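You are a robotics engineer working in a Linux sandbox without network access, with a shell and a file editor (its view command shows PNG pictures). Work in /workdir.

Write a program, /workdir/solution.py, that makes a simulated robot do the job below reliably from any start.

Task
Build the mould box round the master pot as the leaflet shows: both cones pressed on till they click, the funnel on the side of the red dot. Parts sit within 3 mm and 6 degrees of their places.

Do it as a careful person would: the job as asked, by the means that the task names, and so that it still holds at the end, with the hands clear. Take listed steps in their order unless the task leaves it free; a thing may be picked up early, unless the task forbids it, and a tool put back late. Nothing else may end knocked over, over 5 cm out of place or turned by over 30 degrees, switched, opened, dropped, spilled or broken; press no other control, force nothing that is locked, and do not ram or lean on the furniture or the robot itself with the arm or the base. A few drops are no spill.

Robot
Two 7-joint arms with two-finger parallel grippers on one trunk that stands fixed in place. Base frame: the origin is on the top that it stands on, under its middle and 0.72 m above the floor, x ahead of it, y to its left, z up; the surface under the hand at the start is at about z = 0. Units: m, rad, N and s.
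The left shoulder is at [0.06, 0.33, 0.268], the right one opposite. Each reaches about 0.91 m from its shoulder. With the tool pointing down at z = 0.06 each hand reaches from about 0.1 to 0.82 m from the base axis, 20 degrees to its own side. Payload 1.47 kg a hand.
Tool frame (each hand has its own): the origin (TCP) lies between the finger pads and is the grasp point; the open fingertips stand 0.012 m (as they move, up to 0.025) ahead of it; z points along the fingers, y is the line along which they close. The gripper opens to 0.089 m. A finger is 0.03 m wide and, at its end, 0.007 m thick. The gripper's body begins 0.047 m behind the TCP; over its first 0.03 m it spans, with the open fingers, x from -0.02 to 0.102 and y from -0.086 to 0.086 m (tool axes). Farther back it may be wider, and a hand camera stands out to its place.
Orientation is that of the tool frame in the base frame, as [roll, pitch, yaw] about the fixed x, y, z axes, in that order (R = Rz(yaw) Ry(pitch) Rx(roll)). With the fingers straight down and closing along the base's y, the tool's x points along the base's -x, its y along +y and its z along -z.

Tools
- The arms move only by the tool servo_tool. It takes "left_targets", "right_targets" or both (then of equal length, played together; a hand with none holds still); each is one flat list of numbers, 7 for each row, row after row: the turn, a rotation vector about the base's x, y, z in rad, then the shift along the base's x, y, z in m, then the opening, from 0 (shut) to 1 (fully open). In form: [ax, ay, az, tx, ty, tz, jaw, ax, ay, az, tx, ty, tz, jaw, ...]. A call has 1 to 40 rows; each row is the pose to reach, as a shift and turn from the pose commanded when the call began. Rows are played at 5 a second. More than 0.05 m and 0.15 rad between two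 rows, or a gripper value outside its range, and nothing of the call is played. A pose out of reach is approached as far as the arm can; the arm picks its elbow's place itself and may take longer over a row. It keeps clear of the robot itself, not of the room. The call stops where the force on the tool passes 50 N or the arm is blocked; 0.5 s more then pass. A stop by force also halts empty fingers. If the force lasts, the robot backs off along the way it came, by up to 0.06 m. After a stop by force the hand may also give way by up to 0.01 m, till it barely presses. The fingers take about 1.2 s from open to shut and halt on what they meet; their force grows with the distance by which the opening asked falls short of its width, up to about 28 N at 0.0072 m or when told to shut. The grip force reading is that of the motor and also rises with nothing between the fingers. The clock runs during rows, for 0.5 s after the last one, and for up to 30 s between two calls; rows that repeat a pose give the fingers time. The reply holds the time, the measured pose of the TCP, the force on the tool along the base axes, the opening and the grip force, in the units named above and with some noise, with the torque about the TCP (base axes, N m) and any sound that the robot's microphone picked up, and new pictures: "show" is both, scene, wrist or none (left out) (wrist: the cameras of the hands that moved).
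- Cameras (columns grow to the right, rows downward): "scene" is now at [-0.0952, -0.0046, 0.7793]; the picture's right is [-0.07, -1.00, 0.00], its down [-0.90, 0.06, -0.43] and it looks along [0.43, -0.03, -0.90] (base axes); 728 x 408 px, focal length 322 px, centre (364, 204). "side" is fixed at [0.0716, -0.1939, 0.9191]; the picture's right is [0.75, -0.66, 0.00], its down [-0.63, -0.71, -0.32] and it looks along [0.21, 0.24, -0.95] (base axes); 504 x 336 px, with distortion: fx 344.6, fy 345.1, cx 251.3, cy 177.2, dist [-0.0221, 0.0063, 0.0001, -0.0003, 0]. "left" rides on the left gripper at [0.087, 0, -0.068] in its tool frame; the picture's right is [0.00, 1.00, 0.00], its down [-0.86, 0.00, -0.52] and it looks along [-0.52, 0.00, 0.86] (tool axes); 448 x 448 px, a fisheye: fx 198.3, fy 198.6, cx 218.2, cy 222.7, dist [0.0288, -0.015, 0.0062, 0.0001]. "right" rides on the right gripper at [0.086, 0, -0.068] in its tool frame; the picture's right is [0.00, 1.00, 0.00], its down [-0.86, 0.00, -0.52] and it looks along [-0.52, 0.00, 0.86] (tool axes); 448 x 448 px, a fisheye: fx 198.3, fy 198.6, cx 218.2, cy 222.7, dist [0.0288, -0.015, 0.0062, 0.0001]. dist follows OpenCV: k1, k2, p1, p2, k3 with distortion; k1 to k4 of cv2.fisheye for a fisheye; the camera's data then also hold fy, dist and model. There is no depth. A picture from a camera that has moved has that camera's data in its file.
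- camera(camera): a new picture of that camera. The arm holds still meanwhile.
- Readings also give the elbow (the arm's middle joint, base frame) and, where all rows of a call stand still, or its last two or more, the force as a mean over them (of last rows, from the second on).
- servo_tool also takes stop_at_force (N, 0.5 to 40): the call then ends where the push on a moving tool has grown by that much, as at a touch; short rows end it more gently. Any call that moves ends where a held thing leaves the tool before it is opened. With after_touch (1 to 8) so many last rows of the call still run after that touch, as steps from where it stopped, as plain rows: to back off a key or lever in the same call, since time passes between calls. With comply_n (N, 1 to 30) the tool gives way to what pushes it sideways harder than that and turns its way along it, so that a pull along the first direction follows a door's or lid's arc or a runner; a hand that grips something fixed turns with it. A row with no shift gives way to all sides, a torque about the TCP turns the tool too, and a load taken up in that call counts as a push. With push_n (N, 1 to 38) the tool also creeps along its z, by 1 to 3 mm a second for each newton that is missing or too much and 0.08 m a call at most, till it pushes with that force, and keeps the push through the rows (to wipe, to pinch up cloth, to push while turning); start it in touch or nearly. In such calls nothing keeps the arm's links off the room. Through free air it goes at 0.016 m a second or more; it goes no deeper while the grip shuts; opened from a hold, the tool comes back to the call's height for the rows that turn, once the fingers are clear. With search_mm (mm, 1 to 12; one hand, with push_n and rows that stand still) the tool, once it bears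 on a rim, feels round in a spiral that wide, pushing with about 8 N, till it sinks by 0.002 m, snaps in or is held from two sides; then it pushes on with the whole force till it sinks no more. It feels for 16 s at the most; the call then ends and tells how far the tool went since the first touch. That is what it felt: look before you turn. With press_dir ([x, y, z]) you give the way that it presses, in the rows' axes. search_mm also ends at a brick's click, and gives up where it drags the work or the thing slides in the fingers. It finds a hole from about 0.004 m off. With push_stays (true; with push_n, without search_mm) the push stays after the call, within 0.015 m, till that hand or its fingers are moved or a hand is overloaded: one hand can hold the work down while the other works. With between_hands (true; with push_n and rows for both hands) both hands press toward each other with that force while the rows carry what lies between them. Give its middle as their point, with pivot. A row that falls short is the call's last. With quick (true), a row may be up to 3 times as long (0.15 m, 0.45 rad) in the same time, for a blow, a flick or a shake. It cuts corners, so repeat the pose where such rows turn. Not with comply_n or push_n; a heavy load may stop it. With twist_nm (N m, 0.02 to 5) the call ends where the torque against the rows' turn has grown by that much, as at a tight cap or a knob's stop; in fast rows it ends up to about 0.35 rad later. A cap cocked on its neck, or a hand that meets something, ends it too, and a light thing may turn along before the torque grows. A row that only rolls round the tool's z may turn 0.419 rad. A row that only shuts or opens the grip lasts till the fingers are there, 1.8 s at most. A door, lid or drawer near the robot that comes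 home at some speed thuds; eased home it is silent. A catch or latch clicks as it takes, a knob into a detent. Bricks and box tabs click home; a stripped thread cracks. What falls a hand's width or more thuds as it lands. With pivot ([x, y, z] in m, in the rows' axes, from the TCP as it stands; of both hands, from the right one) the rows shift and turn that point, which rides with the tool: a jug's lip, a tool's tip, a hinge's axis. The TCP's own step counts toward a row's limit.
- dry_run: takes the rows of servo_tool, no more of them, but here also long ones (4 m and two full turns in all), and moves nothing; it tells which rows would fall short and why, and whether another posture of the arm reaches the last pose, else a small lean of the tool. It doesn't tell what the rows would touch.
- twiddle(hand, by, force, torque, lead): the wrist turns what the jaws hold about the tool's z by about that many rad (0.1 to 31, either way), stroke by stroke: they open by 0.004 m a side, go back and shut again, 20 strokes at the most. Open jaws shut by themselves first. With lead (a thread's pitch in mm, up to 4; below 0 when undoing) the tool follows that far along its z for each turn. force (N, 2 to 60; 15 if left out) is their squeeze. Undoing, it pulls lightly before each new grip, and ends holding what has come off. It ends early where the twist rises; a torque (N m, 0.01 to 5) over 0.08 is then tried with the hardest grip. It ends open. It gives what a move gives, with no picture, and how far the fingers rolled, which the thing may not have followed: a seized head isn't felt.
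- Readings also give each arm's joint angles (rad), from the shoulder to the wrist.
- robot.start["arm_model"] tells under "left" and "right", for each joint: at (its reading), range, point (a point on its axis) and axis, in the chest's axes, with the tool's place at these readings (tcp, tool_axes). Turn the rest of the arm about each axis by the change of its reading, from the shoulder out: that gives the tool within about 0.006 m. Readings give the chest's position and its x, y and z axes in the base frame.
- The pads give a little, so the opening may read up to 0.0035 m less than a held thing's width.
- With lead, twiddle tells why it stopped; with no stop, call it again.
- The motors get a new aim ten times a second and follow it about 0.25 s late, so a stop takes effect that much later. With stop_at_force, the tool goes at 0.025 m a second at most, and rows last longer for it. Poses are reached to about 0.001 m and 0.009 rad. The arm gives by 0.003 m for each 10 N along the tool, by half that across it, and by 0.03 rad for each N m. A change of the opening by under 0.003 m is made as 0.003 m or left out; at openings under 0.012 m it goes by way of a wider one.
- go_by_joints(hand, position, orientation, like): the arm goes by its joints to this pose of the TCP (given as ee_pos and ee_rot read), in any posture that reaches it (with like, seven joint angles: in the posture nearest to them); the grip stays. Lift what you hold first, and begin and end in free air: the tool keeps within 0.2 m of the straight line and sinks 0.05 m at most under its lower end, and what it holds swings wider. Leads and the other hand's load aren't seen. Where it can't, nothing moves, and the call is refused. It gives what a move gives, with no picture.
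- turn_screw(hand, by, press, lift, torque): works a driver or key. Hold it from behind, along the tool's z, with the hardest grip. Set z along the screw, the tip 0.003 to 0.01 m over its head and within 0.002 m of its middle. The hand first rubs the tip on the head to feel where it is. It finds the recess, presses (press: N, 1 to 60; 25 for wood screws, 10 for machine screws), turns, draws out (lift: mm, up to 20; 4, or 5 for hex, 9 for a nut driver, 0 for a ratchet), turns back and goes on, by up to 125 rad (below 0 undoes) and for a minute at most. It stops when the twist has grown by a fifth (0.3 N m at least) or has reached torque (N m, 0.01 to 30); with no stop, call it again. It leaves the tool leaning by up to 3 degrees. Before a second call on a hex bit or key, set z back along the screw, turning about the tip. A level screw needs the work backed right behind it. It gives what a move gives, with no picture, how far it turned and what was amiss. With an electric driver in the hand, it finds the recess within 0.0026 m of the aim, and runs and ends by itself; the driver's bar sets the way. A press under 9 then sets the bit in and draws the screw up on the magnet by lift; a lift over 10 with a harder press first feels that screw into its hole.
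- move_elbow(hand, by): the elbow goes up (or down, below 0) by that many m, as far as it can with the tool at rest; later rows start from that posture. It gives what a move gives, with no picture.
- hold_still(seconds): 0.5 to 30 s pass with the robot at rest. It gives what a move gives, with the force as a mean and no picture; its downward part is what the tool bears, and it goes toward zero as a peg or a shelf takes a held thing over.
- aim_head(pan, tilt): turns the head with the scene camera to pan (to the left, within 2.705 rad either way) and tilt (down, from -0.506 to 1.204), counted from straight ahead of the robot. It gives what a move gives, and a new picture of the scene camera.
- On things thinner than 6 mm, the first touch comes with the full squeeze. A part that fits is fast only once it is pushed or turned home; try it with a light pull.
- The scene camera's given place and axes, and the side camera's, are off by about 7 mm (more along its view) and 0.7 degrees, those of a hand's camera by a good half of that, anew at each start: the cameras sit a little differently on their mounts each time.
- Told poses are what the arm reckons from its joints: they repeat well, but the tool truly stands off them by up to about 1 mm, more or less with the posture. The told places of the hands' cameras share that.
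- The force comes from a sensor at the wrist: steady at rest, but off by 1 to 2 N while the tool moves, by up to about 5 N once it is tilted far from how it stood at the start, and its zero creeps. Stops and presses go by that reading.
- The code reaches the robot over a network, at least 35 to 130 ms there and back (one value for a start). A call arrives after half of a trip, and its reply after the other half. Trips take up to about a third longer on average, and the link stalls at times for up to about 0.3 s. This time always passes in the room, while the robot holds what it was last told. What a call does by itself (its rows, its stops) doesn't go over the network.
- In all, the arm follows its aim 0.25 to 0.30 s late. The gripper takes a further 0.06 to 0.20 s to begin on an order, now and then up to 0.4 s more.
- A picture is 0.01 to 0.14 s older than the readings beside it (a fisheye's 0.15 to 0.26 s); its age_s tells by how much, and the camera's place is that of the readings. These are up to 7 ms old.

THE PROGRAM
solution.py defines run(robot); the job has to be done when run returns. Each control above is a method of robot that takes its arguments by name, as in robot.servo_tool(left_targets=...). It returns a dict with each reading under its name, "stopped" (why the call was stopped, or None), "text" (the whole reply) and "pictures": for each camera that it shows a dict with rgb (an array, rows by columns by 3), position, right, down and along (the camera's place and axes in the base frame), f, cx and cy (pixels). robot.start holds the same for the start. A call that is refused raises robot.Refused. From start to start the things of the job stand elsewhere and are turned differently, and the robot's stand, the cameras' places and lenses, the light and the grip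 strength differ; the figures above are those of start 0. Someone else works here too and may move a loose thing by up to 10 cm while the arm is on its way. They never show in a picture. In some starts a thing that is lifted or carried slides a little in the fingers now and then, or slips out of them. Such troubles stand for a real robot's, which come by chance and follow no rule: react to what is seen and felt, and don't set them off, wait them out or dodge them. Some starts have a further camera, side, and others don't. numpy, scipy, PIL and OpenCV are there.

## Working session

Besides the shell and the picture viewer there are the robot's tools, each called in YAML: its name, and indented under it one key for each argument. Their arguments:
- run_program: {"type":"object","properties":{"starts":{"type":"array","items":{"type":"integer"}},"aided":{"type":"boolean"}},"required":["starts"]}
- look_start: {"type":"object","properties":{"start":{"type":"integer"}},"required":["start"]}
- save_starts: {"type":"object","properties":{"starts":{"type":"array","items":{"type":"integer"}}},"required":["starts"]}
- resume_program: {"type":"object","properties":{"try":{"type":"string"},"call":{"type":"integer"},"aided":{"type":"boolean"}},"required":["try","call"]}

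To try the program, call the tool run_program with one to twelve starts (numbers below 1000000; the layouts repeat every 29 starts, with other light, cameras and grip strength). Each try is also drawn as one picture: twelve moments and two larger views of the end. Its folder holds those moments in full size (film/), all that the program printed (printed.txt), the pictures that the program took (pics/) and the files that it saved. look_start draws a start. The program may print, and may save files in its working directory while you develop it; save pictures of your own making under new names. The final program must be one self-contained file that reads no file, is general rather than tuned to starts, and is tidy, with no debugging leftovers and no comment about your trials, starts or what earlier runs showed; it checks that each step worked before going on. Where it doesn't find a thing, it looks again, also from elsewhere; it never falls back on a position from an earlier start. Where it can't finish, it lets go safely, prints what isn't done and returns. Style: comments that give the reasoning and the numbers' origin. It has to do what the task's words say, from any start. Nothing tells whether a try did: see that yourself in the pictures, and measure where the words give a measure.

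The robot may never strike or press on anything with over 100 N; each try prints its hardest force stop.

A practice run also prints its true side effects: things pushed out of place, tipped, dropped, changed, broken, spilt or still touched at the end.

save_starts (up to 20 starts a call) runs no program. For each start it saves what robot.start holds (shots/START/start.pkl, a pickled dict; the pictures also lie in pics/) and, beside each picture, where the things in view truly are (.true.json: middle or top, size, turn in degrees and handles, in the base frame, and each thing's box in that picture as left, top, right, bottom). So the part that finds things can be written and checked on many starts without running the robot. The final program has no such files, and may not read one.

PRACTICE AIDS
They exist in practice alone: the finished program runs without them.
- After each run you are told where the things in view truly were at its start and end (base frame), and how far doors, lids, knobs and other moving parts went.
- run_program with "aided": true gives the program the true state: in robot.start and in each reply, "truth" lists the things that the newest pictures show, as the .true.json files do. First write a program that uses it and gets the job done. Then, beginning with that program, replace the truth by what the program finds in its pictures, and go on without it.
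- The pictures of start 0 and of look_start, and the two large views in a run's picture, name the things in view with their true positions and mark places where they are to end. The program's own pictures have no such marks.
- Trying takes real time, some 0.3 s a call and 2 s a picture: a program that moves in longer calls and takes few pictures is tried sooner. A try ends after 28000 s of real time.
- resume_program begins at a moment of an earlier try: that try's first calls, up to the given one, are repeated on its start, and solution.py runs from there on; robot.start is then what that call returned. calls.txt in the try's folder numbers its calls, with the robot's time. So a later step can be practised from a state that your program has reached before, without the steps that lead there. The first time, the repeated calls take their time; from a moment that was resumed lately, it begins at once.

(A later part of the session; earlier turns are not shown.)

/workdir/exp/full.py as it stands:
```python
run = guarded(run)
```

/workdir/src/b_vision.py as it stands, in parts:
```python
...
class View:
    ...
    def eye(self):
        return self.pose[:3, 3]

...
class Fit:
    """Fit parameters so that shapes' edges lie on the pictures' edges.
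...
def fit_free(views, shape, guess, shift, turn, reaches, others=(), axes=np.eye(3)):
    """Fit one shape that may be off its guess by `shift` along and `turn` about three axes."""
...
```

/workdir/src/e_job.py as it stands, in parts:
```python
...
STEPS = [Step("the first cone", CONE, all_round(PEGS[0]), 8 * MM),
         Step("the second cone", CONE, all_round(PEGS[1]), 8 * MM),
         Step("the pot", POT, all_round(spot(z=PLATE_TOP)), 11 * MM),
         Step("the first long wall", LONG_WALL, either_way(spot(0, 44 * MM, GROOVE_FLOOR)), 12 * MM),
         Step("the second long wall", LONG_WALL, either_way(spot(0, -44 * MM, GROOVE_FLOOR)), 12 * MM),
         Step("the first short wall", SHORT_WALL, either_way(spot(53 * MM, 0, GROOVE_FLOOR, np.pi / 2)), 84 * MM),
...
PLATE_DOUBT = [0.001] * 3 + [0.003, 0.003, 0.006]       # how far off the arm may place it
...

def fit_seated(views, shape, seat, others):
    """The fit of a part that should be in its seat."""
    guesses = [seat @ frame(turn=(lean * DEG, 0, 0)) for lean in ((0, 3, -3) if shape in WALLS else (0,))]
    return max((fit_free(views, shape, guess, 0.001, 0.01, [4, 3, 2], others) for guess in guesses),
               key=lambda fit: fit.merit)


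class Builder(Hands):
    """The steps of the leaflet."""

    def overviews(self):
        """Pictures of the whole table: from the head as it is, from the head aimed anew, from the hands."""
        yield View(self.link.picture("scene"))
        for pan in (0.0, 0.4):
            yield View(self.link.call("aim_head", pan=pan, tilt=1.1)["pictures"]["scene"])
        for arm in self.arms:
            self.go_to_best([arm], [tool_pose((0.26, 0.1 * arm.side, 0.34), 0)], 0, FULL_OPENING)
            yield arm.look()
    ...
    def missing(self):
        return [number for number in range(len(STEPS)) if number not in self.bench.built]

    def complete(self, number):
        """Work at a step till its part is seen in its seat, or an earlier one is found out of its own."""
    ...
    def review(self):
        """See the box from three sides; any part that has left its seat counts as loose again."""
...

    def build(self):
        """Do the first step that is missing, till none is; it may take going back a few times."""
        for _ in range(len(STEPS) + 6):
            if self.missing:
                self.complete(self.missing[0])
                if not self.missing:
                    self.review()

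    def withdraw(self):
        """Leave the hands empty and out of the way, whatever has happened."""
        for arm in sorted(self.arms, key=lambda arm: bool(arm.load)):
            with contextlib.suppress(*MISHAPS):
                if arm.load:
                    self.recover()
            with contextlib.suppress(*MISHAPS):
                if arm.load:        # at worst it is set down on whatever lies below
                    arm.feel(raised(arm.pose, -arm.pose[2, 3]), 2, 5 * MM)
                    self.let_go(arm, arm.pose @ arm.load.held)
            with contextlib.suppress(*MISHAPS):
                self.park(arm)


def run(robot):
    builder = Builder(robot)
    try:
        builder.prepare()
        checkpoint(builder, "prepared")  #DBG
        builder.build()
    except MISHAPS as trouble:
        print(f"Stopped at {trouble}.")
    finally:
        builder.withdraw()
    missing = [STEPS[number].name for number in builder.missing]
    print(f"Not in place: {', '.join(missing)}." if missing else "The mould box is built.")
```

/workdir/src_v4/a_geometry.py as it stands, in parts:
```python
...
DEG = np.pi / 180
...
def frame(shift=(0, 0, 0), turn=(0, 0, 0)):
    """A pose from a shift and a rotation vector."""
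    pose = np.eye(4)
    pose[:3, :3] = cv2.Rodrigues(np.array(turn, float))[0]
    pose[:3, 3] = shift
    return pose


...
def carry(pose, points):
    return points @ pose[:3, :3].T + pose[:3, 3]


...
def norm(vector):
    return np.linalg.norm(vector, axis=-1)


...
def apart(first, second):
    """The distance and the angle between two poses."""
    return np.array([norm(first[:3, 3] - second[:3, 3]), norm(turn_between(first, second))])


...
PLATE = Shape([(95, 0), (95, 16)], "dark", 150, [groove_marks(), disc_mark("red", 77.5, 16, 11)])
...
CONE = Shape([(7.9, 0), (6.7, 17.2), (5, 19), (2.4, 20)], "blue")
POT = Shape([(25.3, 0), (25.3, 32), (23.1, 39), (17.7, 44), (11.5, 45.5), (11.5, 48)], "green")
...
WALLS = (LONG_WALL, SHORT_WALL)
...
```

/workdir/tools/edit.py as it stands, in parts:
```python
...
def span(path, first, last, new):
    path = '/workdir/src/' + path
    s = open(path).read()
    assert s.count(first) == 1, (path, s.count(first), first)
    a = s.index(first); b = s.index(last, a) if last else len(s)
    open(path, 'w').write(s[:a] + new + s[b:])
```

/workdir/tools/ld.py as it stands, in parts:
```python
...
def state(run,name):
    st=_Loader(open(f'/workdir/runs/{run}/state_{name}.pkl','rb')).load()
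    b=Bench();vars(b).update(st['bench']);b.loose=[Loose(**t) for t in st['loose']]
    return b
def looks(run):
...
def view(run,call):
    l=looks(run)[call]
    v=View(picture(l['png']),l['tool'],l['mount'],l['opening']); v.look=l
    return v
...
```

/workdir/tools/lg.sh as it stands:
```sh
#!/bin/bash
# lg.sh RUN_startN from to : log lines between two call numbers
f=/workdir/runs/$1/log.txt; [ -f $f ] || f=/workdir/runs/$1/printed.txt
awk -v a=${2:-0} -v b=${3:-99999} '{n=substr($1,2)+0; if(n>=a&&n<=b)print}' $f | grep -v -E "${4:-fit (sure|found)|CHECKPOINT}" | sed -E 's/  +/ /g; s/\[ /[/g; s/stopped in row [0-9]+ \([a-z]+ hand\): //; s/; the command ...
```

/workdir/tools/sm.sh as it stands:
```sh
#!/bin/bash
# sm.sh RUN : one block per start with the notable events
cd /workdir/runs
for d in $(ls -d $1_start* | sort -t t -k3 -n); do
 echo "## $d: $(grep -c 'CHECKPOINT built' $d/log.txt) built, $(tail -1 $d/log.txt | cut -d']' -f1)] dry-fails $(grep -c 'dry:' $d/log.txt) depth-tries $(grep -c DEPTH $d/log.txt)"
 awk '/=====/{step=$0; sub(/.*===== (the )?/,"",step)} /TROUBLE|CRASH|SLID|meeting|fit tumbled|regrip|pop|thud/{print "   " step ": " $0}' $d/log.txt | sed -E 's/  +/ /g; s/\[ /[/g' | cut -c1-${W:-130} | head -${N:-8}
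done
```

```bash
cd /workdir; N=10 tools/sm.sh 035; for s in 72 79 81; do echo "# $s"; grep -E "fit final|review" runs/035_start$s/log.txt | sed -E 's/  +/ /g' | head -10; done
```

```text
## 035_start60: 11 built, [587 781s] dry-fails 0 depth-tries 18
 second long wall: [246 322s] fit SLID: x [-0.9 0. -0. 0.7 0.8 -6.1 -3.6] swell 0.0 merit 0.54 n 64
 second long wall: [254 329s] fit SLID: x [-0.9 -0. -0. 2.4 1. -0.2 -3.4] swell -0.1 merit 0.49 n 64
 second long wall: [262 337s] fit SLID: x [1.6 0. 0. 2. 0.9 -0.6 6.9] swell 0.7 merit 0.48 n 64
 second long wall: [275 349s] TROUBLE it is not seen in its place
 second long wall: [294 369s] fit tumbled: x [0.6 0.9 3.7 64.3 -6.9 1.7] swell 0.0 merit 0.71 n 380
 funnel: [555 726s] TROUBLE review: the second long wall
 second long wall: [571 748s] fit tumbled: x [0.4 -0.6 1. -5.8 -5.5 -3.3] swell -0.3 merit 0.67 n 273
## 035_start62: 10 built, [522 702s] dry-fails 0 depth-tries 11
 bridge: [323 394s] TROUBLE it slipped
 bridge: [342 418s] fit tumbled: x [-0.4 -0.1 -0.4 3.1 9.2 1.4] swell -0.1 merit 0.77 n 525
 bridge: [360 446s] fit SLID: x [0.4 -0.2 0. 0.9 -41.1 -3.2 4.3] swell 0.6 merit 0.58 n 134
 weight pin: [393 493s] TROUBLE it slipped
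 weight pin: [420 546s] fit tumbled: x [-0.4 0. -0.4 2.3 0.8 -15.8] swell -0.8 merit 0.82 n 170
## 035_start63: 12 built, [543 708s] dry-fails 0 depth-tries 10
 funnel: [482 617s] TROUBLE review: the first short wall
 first short wall: [498 638s] fit tumbled: x [0.7 0.3 -1.9 -2.6 1.4 3.3] swell -0.1 merit 0.79 n 101
 first short wall: [511 658s] TROUBLE review: the first short wall
 first short wall: [527 678s] fit tumbled: x [0.5 0.2 -1.2 -9.3 1.6 1.4] swell -0.0 merit 0.78 n 103
## 035_start69: 10 built, [570 767s] dry-fails 0 depth-tries 14
 pot: [204 308s] fit SLID: x [-0.6 0. -0. -0. 2.2 -0.2 4.3] swell -0.1 merit 0.85 n 66
 weight pin: [443 591s] reply: stopped in row 4 (right hand): the held thing left the tool; the commanded pose is now the measured
 weight pin: [443 591s] TROUBLE it slipped
 weight pin: [462 612s] fit tumbled: x [-0.2 0. 0.1 -2.7 -5. -1.2] swell -0.9 merit 0.83 n 171
## 035_start72: 16 built, [655 875s] dry-fails 0 depth-tries 16
 second cone: [111 159s] TROUBLE it slipped
 second cone: [136 188s] fit tumbled: x [-0. -0. 0.5 -0. -0.4 -0.8] swell -0.4 merit 0.95 n 145
 first long wall: [239 316s] fit SLID: x [0. -0. 0. -4.1 -1.1 4.6 3.8] swell 0.2 merit 0.58 n 109
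 second long wall: [282 359s] fit SLID: x [-0.1 -0.3 0. 5.2 -1.5 3.7 3.5] swell 0.2 merit 0.60 n 107
 funnel: [487 633s] TROUBLE review: the first short wall
 funnel: [487 633s] TROUBLE review: the second short wall
 first short wall: [503 654s] fit tumbled: x [0.5 0.6 -1.4 -5. 1.1 3.7] swell 0.0 merit 0.72 n 104
 second short wall: [524 681s] fit tumbled: x [0.4 0.5 0.3 6.8 3.7 1.4] swell -0.5 merit 0.82 n 94
 second short wall: [536 700s] TROUBLE review: the first short wall
 first short wall: [552 721s] fit tumbled: x [0.1 0.8 -0.2 -6.1 4.5 4.2] swell -0.3 merit 0.75 n 106
## 035_start76: 15 built, [712 967s] dry-fails 13 depth-tries 12
 funnel: [533 719s] TROUBLE review: the first short wall
 first short wall: [549 737s] TROUBLE it could not be made out
 first short wall: [581 776s] fit tumbled: x [0.6 0.2 -1. -9.2 -9.3 -4.4] swell -0.2 merit 0.71 n 106
 first short wall: [593 796s] TROUBLE review: the first short wall
 first short wall: [609 816s] fit tumbled: x [0.2 0.1 -1.1 -9. 1.2 -2.3] swell -0.0 merit 0.72 n 104
 first short wall: [622 835s] TROUBLE review: the first short wall
 first short wall: [638 856s] fit tumbled: x [0.2 0.2 -1.4 -6.3 -7.2 -4.4] swell -0.1 merit 0.80 n 104
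 first short wall: [651 876s] TROUBLE review: the first short wall
 first short wall: [667 896s] fit tumbled: x [-0.1 0.3 -0.8 -3.8 1.3 -2. ] swell -0.2 merit 0.81 n 104
 first short wall: [680 916s] TROUBLE review: the first short wall
## 035_start79: 16 built, [881 1181s] dry-fails 64 depth-tries 10
 bridge: [430 566s] fit tumbled: x [-0. 0. -0.1 0.1 2.6 0.2] swell -0.0 merit 0.74 n 336
 funnel: [646 861s] TROUBLE review: the first short wall
 first short wall: [662 882s] fit tumbled: x [0.4 0.8 -1. -8.1 -5.9 2.8] swell -0.3 merit 0.73 n 104
 first short wall: [675 902s] TROUBLE review: the first short wall
 first short wall: [691 922s] fit tumbled: x [0.1 0.9 -0.9 -8.9 5.4 5.8] swell -0.4 merit 0.83 n 105
 first short wall: [704 942s] TROUBLE review: the first short wall
 first short wall: [720 963s] fit tumbled: x [0.1 0.8 -0.5 -7.4 -4.1 2.4] swell -0.3 merit 0.80 n 105
 first short wall: [733 982s] TROUBLE review: the first short wall
 first short wall: [749 1003s] TROUBLE it could not be made out
 first short wall: [769 1025s] TROUBLE it could not be made out
## 035_start80: 10 built, [464 608s] dry-fails 0 depth-tries 10
## 035_start81: 16 built, [854 1170s] dry-fails 3 depth-tries 11
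 second cone: [118 188s] TROUBLE it slipped
 second cone: [137 213s] fit tumbled: x [-0.3 0.1 0.7 -2.4 0.8 -2.8] swell -0.3 merit 0.79 n 132
 second cone: [174 266s] TROUBLE it slipped
 second cone: [193 289s] fit tumbled: x [1.5 2. 2.9 -122. 53. 64.6] swell 0.1 merit 0.68 n 143
 funnel: [581 796s] TROUBLE review: the first short wall
 first short wall: [597 817s] TROUBLE it could not be made out
 first short wall: [617 840s] TROUBLE it could not be made out
 first short wall: [645 876s] fit tumbled: x [-0.3 0.3 -1.5 -3.3 -7.6 4.7] swell -0.1 merit 0.71 n 98
 first short wall: [658 897s] TROUBLE review: the first short wall
 first short wall: [674 918s] fit tumbled: x [-0.5 0.8 -1.3 2. 2.4 3.6] swell -0.2 merit 0.76 n 101
## 035_start83: 11 built, [508 706s] dry-fails 6 depth-tries 11
 funnel: [476 652s] TROUBLE review: the second long wall
 second long wall: [492 673s] fit tumbled: x [0.8 -0.3 1. 3.1 -14.4 -0.7] swell -0.3 merit 0.75 n 262
# 72
[487 633s] fit final: x [ 2.4 -0.1 0.4 -2.2 33.8 -4.4] swell -0.3 merit 0.58 n 182
[487 633s] fit final: x [ 0.9 -0.3 0.7 -3.1 -12.3 3.2] swell -0.4 merit 0.65 n 176
[487 633s] fit final: x [ 0.1 -4.5 -1.1 8.8 -8.7 5.2] swell -0.1 merit 0.66 n 123
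[487 633s] TROUBLE review: the first short wall
[487 633s] fit final: x [ 0.1 4. -0.4 1.5 -2.2 1.8] swell -0.2 merit 0.75 n 156
[487 633s] TROUBLE review: the second short wall
[487 633s] fit final: x [-0.1 0.3 1. -9.7 -4.8 8.9] swell -0.1 merit 0.68 n 199
[487 633s] fit final: x [ 0.1 -0. -0.1 11.8 9.3 -0.1] swell -0.8 merit 0.56 n 126
[487 633s] fit final: x [-0.2 0.7 -0.4 16.7 -5.1 0. ] swell -0.4 merit 0.55 n 177
[536 700s] fit final: x [-0.1 -0.1 0.1 12. -2. -0. ] swell -0.3 merit 0.70 n 180
# 79
[646 861s] fit final: x [ 2.4 -0. 0.9 4.1 28. 2.2] swell -0.4 merit 0.68 n 174
[646 861s] fit final: x [-0.8 -0.2 -0.4 -2.8 5.1 -1.1] swell -0.3 merit 0.73 n 175
[646 861s] fit final: x [ 0.2 -4.1 -0.1 1.2 -5.3 -1.7] swell -0.1 merit 0.80 n 132
[646 861s] TROUBLE review: the first short wall
[646 861s] fit final: x [ 0.2 0.6 -0.8 -2.8 -7.7 -0. ] swell -0.1 merit 0.79 n 144
[646 861s] fit final: x [ 0.2 -0. 0.3 -5. 1.8 -2.4] swell 0.0 merit 0.81 n 196
[646 861s] fit final: x [ 0.4 0.5 -0.2 -12.8 -8.7 0.1] swell -0.6 merit 0.65 n 126
[646 861s] fit final: x [ 0.3 -0.4 -0.1 2.5 -5.9 -0.1] swell -0.2 merit 0.75 n 177
[675 902s] fit final: x [-0.4 -0.1 0.5 -1. -6.6 1.8] swell -0.2 merit 0.71 n 184
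[675 902s] fit final: x [-0.6 -0.2 -0.9 -2.7 -3.1 -0.3] swell -0.2 merit 0.73 n 161
# 81
[581 796s] fit final: x [-0.2 0.3 -0.2 -2.6 3.6 -2.8] swell -0.3 merit 0.68 n 175
[581 796s] fit final: x [ -2.9 -0.2 -0.2 -6.6 -27. -1. ] swell -0.2 merit 0.74 n 165
[581 796s] fit final: x [-0. -3.9 -0.2 -6.1 0.3 1.7] swell -0.1 merit 0.84 n 143
[581 796s] TROUBLE review: the first short wall
[581 796s] fit final: x [ 0.1 1. -1.3 -4.6 2. 3.3] swell -0.2 merit 0.80 n 143
[581 796s] fit final: x [-0. -0.3 0.2 -9.6 3.6 3.2] swell -0.1 merit 0.78 n 198
[581 796s] fit final: x [-0.3 0.4 0.2 -4.7 1. 0. ] swell -0.7 merit 0.70 n 126
[581 796s] fit final: x [-0.1 -0.4 0.2 7.6 -3.1 -0. ] swell -0.3 merit 0.71 n 177
[658 897s] fit final: x [-0.3 0.2 -0.1 -5. 5.4 0.9] swell -0.4 merit 0.67 n 173
[658 897s] fit final: x [ -2.9 -0.2 0.4 -6.5 -21.9 -0.8] swell -0.4 merit 0.75 n 163
```

```bash
cd /workdir && cat > /tmp/e.py <<'EOF'
from tools.edit import *
J='e_job.py'
span(J,'def fit_seated(','\n\nclass Builder','''def fit_seated(views, shape, seat, others):
    """The fit of a part that should be in its seat.  A wall may lean either way, about its foot."""
    def fit(lean, doubt):
        return Fit(views, lambda x: [(shape, seat @ frame(x[:3], x[3:] + (lean, 0, 0)))],
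                   [0.001, 0.001, 0.001, doubt, 0.01, 0.01], [4, 3, 2], others)

    if shape in WALLS:
        return max((fit(lean * DEG, 0.04) for lean in (0, 2.5, -2.5)), key=lambda found: found.merit)
    return fit_free(views, shape, seat, 0.001, 0.01, [4, 3, 2], others)
''')
span(J,'    def build(self):','    def withdraw(','''    def catch_up(self):
        """Do the first step that is missing, till none is; it may take going back a few times."""
        for _ in range(len(STEPS) + 6):
            if self.missing:
                self.complete(self.missing[0])

''')
sub(J,'''        builder.build()
''','''        builder.catch_up()
        builder.review()
        builder.catch_up()
''')
EOF
python3 /tmp/e.py && ./build.sh exp/full.py && cat > /tmp/a.py <<'EOF'
from tools.ld import *
import re
S.trace=lambda *a:None
for d in sorted(glob.glob('runs/035_start*')):
    run=d[5:]
    log=open(d+'/log.txt').read()
    L=sorted(looks(run))
    c=int(re.search(r'\[(\d+) \d+s\]\s+fit final',log)[1])
    cs=[x for x in L if x<=c][-3:]
    views=[view(run,x) for x in cs]
    b=state(run,'built10')
    things=[(PLATE,np.eye(4)),*b.built.values()]
    plate = Fit(views, lambda x: [(part, b.plate @ frame(x[:3], x[3:]) @ seat) for part, seat in things], PLATE_DOUBT, [4, 3, 2]).pose
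    row=[]
    for n,(shape,seat) in b.built.items():
        if shape in (CONE,POT): continue
        others = [(other, plate @ place) for other, place in things if place is not seat]
        f=fit_seated(views,shape,plate@seat,others)
        pts=shape.box[0]*(1,0,0) if shape in WALLS else shape.middle
        row.append(f'{norm(carry(f.pose,pts)-carry(plate@seat,pts)).max()*1000:.1f}/{apart(f.pose,plate@seat)[1]/DEG:.1f}/{f.merit:.2f}')
    print(run,' '.join(row))
    row=[]
    for m in re.finditer(r'===== the (\w+ \w+) wall.*?\[(\d+) \d+s\]\s+fit seated',log[:log.index('===== the bridge')],re.S):
        n={'first long':3,'second long':4,'first short':5,'second short':6}[m[1]]
        b=state(run,f'built{n}'); cs=[x for x in L if x<=int(m[2])][-2:]
        views=[view(run,x) for x in cs]; shape=STEPS[n].shape; seat=b.plate@STEPS[n].seats[0]
        b.loose=[t for t in b.loose if t.shape not in WALLS]
        f=fit_seated(views,shape,seat,b.things())
        pts=shape.box[0]*(1,0,0)
        row.append(f'{norm(carry(f.pose,pts)-carry(seat,pts)).max()*1000:.1f}/{apart(f.pose,seat)[1]/DEG:.1f}/{f.merit:.2f}')
    print('      seated',' '.join(row))
EOF
python3 /tmp/a.py; tools/lg.sh 035_start60 235 330 CHECKPOINT | cut -c1-130
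```

```text
035_start60 0.8/0.6/0.69 1.0/0.3/0.76 0.8/0.3/0.70 0.8/0.6/0.69 0.3/0.4/0.80 0.7/0.5/0.74 0.4/0.1/0.70
      seated 1.7/0.3/0.70 10.1/4.2/0.65 0.9/0.3/0.85 1.2/0.5/0.82
035_start62 0.7/0.3/0.67 2.3/2.0/0.65 1.1/0.8/0.61 1.0/0.6/0.58 0.1/0.4/0.73 0.8/0.3/0.59 0.3/0.3/0.60
      seated 1.3/0.7/0.77 1.4/1.1/0.79 1.0/0.2/0.86 1.3/0.1/0.83
035_start63 0.6/0.3/0.73 0.4/0.3/0.73 0.7/0.4/0.80 0.8/0.4/0.80 0.7/0.3/0.83 0.9/0.4/0.78 0.2/0.6/0.77
      seated 1.1/0.7/0.69 1.1/0.4/0.71 1.2/0.5/0.80 1.1/0.5/0.82
035_start69 0.8/0.3/0.70 1.2/0.9/0.64 1.4/0.9/0.79 1.6/1.0/0.74 0.6/0.3/0.75 1.1/0.3/0.73 0.2/0.5/0.78
      seated 0.4/0.1/0.72 0.6/0.3/0.74 0.8/0.4/0.81 0.9/0.2/0.85
035_start72 0.7/0.6/0.58 1.9/0.8/0.64 2.5/0.9/0.63 4.1/3.0/0.75 1.1/0.8/0.68 0.2/0.9/0.56 0.8/1.0/0.55
      seated 1.1/0.5/0.65 0.9/0.2/0.70 2.1/1.1/0.78 0.9/0.2/0.82
035_start76 0.5/0.4/0.67 0.9/0.5/0.70 4.4/2.8/0.74 1.3/0.7/0.71 0.4/0.1/0.75 0.6/0.3/0.61 0.3/0.2/0.63
      seated 1.8/1.2/0.81 0.8/0.3/0.80 0.7/0.5/0.86 0.8/0.5/0.84
035_start79 1.1/1.1/0.68 1.2/0.3/0.73 4.2/3.0/0.81 1.5/0.5/0.79 0.4/0.3/0.81 0.7/0.9/0.65 0.5/0.4/0.75
      seated 0.8/0.2/0.65 0.6/0.2/0.69 0.6/0.3/0.82 1.1/0.3/0.81
035_start80 0.9/0.3/0.66 2.3/1.6/0.70 0.5/0.3/0.76 0.9/1.0/0.78 0.5/0.5/0.77 0.5/0.4/0.72 0.4/0.0/0.75
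      seated 1.3/0.1/0.72 0.8/0.8/0.77 0.8/0.3/0.81 1.5/0.4/0.84
035_start81 0.6/0.3/0.68 1.0/0.4/0.74 4.2/3.3/0.84 1.5/0.6/0.80 0.4/0.6/0.78 0.5/0.3/0.70 0.4/0.5/0.71
      seated 1.0/0.8/0.74 0.5/0.3/0.77 0.8/0.4/0.85 0.8/0.5/0.82
035_start83 0.8/0.2/0.72 1.1/0.8/0.72 1.2/0.7/0.77 1.1/0.3/0.79 0.6/0.5/0.76 0.9/0.3/0.74 0.2/0.3/0.78
      seated 1.0/0.3/0.64 1.0/3.3/0.67 1.5/0.4/0.83 0.8/0.3/0.88
[235 312s] fit held: x [-0.8 0.1 0.1 1.1 -0.1 -6.1 0. ] swell -0.1 merit 0.63 n 65
[235 312s] fit plate: x [-0.3 0.2 -0.2 0.2 -1.1 6.6] swell -0.1 merit 0.85 n 151
[238 315s] fit held: x [-0.8 0.1 -0. 2.1 -0.1 -5.9 -0. ] swell -0.1 merit 0.62 n 65
[238 315s] fit plate: x [-0.4 0. -0.3 0.3 -1.6 6.4] swell -0.1 merit 0.81 n 147
[242 319s] DEPTH LONG_WALL 3 N [0.6 0.2 10.7]
[243 320s] DEPTH LONG_WALL 10 N [0.2 -0.3 5.6]
[243 320s] CAUGHT LONG_WALL [0.2 -0.3 5.6]
[246 322s] fit SLID: x [-0.9 0. -0. 0.7 0.8 -6.1 -3.6] swell 0.0 merit 0.54 n 64
[246 322s] fit held: x [-0.9 0. -0. 0.7 0.8 -6.1 -3.6] swell 0.0 merit 0.54 n 64
[246 322s] fit plate: x [-0.4 -0.1 -0.2 0.3 -2.2 6.1] swell -0.0 merit 0.86 n 149
[250 326s] DEPTH LONG_WALL 3 N [0.3 -1. 5.9]
[251 328s] DEPTH LONG_WALL 10 N [1.1 -0.7 4.1]
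[251 328s] CAUGHT LONG_WALL [1.1 -2.2 4.1]
[254 329s] fit SLID: x [-0.9 -0. -0. 2.4 1. -0.2 -3.4] swell -0.1 merit 0.49 n 64
[254 329s] fit held: x [-0.9 -0. -0. 2.4 1. -0.2 -3.4] swell -0.1 merit 0.49 n 64
[254 329s] fit plate: x [-0.5 0.1 -0.2 -0.1 -1.2 6. ] swell -0.1 merit 0.85 n 148
[258 334s] DEPTH LONG_WALL 3 N [0.2 -0.2 7.1]
[259 335s] DEPTH LONG_WALL 10 N [0. -0. 7.1]
[259 335s] CAUGHT LONG_WALL [0. 1.5 7.1]
[262 337s] fit SLID: x [1.6 0. 0. 2. 0.9 -0.6 6.9] swell 0.7 merit 0.48 n 64
[262 337s] fit held: x [1.6 0. 0. 2. 0.9 -0.6 6.9] swell 0.7 merit 0.48 n 64
[262 337s] fit plate: x [-0.3 0. -0.2 -0.1 -1.5 5.8] swell -0.1 merit 0.82 n 146
[266 341s] DEPTH LONG_WALL 3 N [-0.3 0.5 2.2]
[275 349s] fit seated: x [0.1 0.8 4.4 75.7 6.8 2. ] swell -0.1 merit 0.66 n 186
[275 349s] foot [-3.7 -0.3 9.8 -4.1 -0.1 -0.8] 2
[275 349s] TROUBLE it is not seen in its place
[278 351s] map PIN[396 -110] l90 y-0 g1 e[0 0 0] | HOLDER[263 -220] l0 y-180 g1 | LONG_WALL[242 57] l0 y90 g0 | FUNNEL[160 9] l65 
[282 354s] fit sure: x [0. 0.1 -0. -0. -0. -154. ] swell -0.1 merit 0.72 n 60
[282 354s] map LONG_WALL[244 54] l0 y90 g0 | BRIDGE[144 -197] l0 y-127 g1 e[2 -2 0] | FUNNEL[182 16] l0 y-8 g2 e[-1 -1 0] ; all: B
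[294 369s] tumbled: [0.66 0.59 0.59 0. 0.65 0.56 0.31 0.36] [243.7 53.7 7.8] yaw-89.9 lean3.7
[294 369s] fit tumbled: x [0.6 0.9 3.7 64.3 -6.9 1.7] swell 0.0 merit 0.71 n 380
[294 369s] map LONG_WALL[243 51] l4 y-90 g2 e[0 0 -2] ; all: BFHLP
[294 369s] 312 picks
[294 369s] unwind right [-0.365 -0.77 1.239 2.147 0.737 1.368 0.857]
[296 378s] park right [-0.482 -0.661 0.335 2.29 0.209 1.489 -0.23 ]
[300 384s] plan right cost 2.0 pick [243 49 90] h90 t0 open 22 place [243 51 86] h90 t-4 refused 0
[303 391s] fit found: x [-0.2 -0.2 0.2 -12.3 0.3 1.7] swell 0.2 merit 0.75 n 121
[310 400s] gripped 5.9 of 6; off [0.6 -0.2 0.2] F [-0.2 0.6 -0.1]
[311 401s] route vias 0 rows 5 top 0.130
[315 404s] fit held: x [0.7 0.1 -0.8 8.5 2.4 -8.4 -0. ] swell -0.0 merit 0.66 n 99
[315 404s] fit plate: x [-0.3 0.4 -0.2 -0.8 -1.9 6. ] swell 0.0 merit 0.83 n 129
[318 406s] fit held: x [0.9 0. -0.9 9.2 2.5 -8.1 -0. ] swell -0.0 merit 0.61 n 100
[318 406s] fit plate: x [-0.4 0.6 0.1 -1.3 -0.3 6.5] swell 0.0 merit 0.83 n 118
[322 411s] DEPTH LONG_WALL 3 N [-0.2 -0.3 0.1]
```

```bash
cd /workdir && tools/lg.sh 035_start79 300 470 'CHECKPOINT|dry:' | cut -c1-150 | tail -32; grep "dry:" runs/035_start79/log.txt | sed -E 's/^\[([0-9]+) [0-9]+s\] +dry: //; s/[0-9.]+/N/g' | cut -c1-120 | sort | uniq -c | sort -rn | head -5
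```

```text
[340 442s] park left [-0.003 -0.614 0.002 2.297 0.002 1.456 0. ]
[363 454s] park right [-0.003 -0.614 0.003 2.299 -0.002 1.452 -0.005]
[365 462s] park left [0. -0.613 0. 2.293 0. 1.459 -0.005]
[367 469s] no plan: refused 12
[367 469s] park right [0.003 -0.607 0. 2.29 -0.003 1.463 0.002]
[373 482s] fit sure: x [0. 0. -0. -0. -0. -59.] swell -0.0 merit 0.97 n 48
[373 482s] map BRIDGE[168 -321] l0 y-90 g0 | FUNNEL[178 -167] l0 y-3 g2 e[1 0 0] ; all: BFHP
[373 482s] 2102 picks
[375 482s] plan left cost 0.8 pick [178 -167 51] h-93 t0 open 56 place [380 -200 51] h-93 t0 refused 0
[378 497s] fit found: x [-0.5 0.7 -0. -0. -0. 0. ] swell -0.2 merit 0.85 n 62
[385 506s] gripped 39.6 of 40; off [0.4 -0.3 -0.1] F [-0.1 -0.2 0.8]
[386 507s] route vias 0 rows 10 top 0.090
[389 513s] put down True [-0.3 -0.4 -0.1]
[394 517s] map BRIDGE[164 -304] l0 y100 g0 | FUNNEL[380 -200] l0 y5 g1 e[0 1 0] | HOLDER[262 -271] l0 y-179 g1 ; all: BFHP
[398 522s] map BRIDGE[168 -301] l0 y93 g0 | HOLDER[262 -270] l0 y-180 g1 ; all: BFHP
[402 530s] fit sure: x [-0. 0.1 -0. 0. 0. 0. ] swell -0.1 merit 0.37 n 99
[402 530s] map BRIDGE[169 -312] l0 y-90 g1 e[1 10 0] | HOLDER[263 -269] l0 y-180 g1 ; all: BFHP
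[419 538s] park left [-0.164 -0.616 0.115 2.293 0.07 1.463 -0.084]
[430 566s] tumbled: [0.74 0.48 0.73 0.44 0.45 0.45 0.52 0.73] [168.5 -321.5 -0.3] yaw-90.1 lean0.4
[430 566s] fit tumbled: x [-0. 0. -0.1 0.1 2.6 0.2] swell -0.0 merit 0.74 n 336
[430 566s] map BRIDGE[168 -322] l0 y-90 g2 e[0 0 0] ; all: BFHP
[430 566s] 38 picks
[433 578s] park right [0.689 -0.71 -0.473 2.278 -0.298 1.524 0.335]
[435 585s] park left [-0.002 -0.613 0.003 2.297 -0.002 1.456 0.003]
[440 591s] park right [0. -0.607 0. 2.29 0. 1.461 0. ]
[442 597s] park left [0.005 -0.611 0. 2.295 -0.003 1.457 0.007]
[447 603s] park right [-0.002 -0.609 0.002 2.293 0.002 1.461 0. ]
[452 610s] no plan: refused 12
[452 610s] 656 picks
[458 610s] park left [-0.002 -0.611 0.005 2.295 -0.002 1.459 0.003]
[466 624s] plan right cost 14.8 pick [169 -249 30] h90 t-25 open 50 place [440 -267 31] h90 t-25 refused 3
[469 632s] fit found: x [-0.3 -1.7 -0. 0. -0. -3.6] swell -0.1 merit 0.69 n 134
     10 left hand would fall short: row N, N, N, N, N, N (row N: the arm would meet the other arm; short by N m and N rad; no cl
      7 right hand would fall short: row N, N, N, N, N, N (row N: the arm would meet the robot's body; short by N m and N rad; n
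      4 right hand would fall short: row N, N, N, N, N, N, N, N, N, N (row N: the arm would meet the robot's body; short by N m 
      4 right hand would fall short: row N, N, N, N, N, N, N (row N: the arm would meet the robot's body; short by N m and N rad
      4 right hand would fall short: row N, N, N, N, N (row N: the arm would meet the robot's body; short by N m and N rad; no c
```

```bash
cd /workdir && ls && wc -l src/*.py && cat build.sh && cat /tmp/a.py
```

```text
build.sh
exp
pics
runs
shots
solution.py
src
src_v1
src_v2
src_v3
src_v4
start0
tools
view
   358 src/a_geometry.py
   510 src/b_vision.py
   229 src/c_arm.py
   149 src/c_bench.py
   538 src/d_hands.py
   417 src/e_job.py
   152 src/z_debug.py
  2353 total
#!/bin/bash
# dev build keeps lines tagged #DBG; "final" strips them
cd /workdir
if [ "$1" = final ]; then cat src/[a-e]_*.py | grep -v '#DBG' > solution.py
else cat src/[a-e]_*.py src/z_debug.py $1 > solution.py; fi
python -c "import ast;ast.parse(open('/workdir/solution.py').read())"
from tools.ld import *
import re
S.trace=lambda *a:None
for d in sorted(glob.glob('runs/035_start*')):
    run=d[5:]
    log=open(d+'/log.txt').read()
    L=sorted(looks(run))
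    c=int(re.search(r'\[(\d+) \d+s\]\s+fit final',log)[1])
    cs=[x for x in L if x<=c][-3:]
    views=[view(run,x) for x in cs]
    b=state(run,'built10')
    things=[(PLATE,np.eye(4)),*b.built.values()]
    plate = Fit(views, lambda x: [(part, b.plate @ frame(x[:3], x[3:]) @ seat) for part, seat in things], PLATE_DOUBT, [4, 3, 2]).pose
    row=[]
    for n,(shape,seat) in b.built.items():
        if shape in (CONE,POT): continue
        others = [(other, plate @ place) for other, place in things if place is not seat]
        f=fit_seated(views,shape,plate@seat,others)
        pts=shape.box[0]*(1,0,0) if shape in WALLS else shape.middle
        row.append(f'{norm(carry(f.pose,pts)-carry(plate@seat,pts)).max()*1000:.1f}/{apart(f.pose,plate@seat)[1]/DEG:.1f}/{f.merit:.2f}')
    print(run,' '.join(row))
    row=[]
    for m in re.finditer(r'===== the (\w+ \w+) wall.*?\[(\d+) \d+s\]\s+fit seated',log[:log.index('===== the bridge')],re.S):
        n={'first long':3,'second long':4,'first short':5,'second short':6}[m[1]]
        b=state(run,f'built{n}'); cs=[x for x in L if x<=int(m[2])][-2:]
        views=[view(run,x) for x in cs]; shape=STEPS[n].shape; seat=b.plate@STEPS[n].seats[0]
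        b.loose=[t for t in b.loose if t.shape not in WALLS]
        f=fit_seated(views,shape,seat,b.things())
        pts=shape.box[0]*(1,0,0)
        row.append(f'{norm(carry(f.pose,pts)-carry(seat,pts)).max()*1000:.1f}/{apart(f.pose,seat)[1]/DEG:.1f}/{f.merit:.2f}')
    print('      seated',' '.join(row))
```

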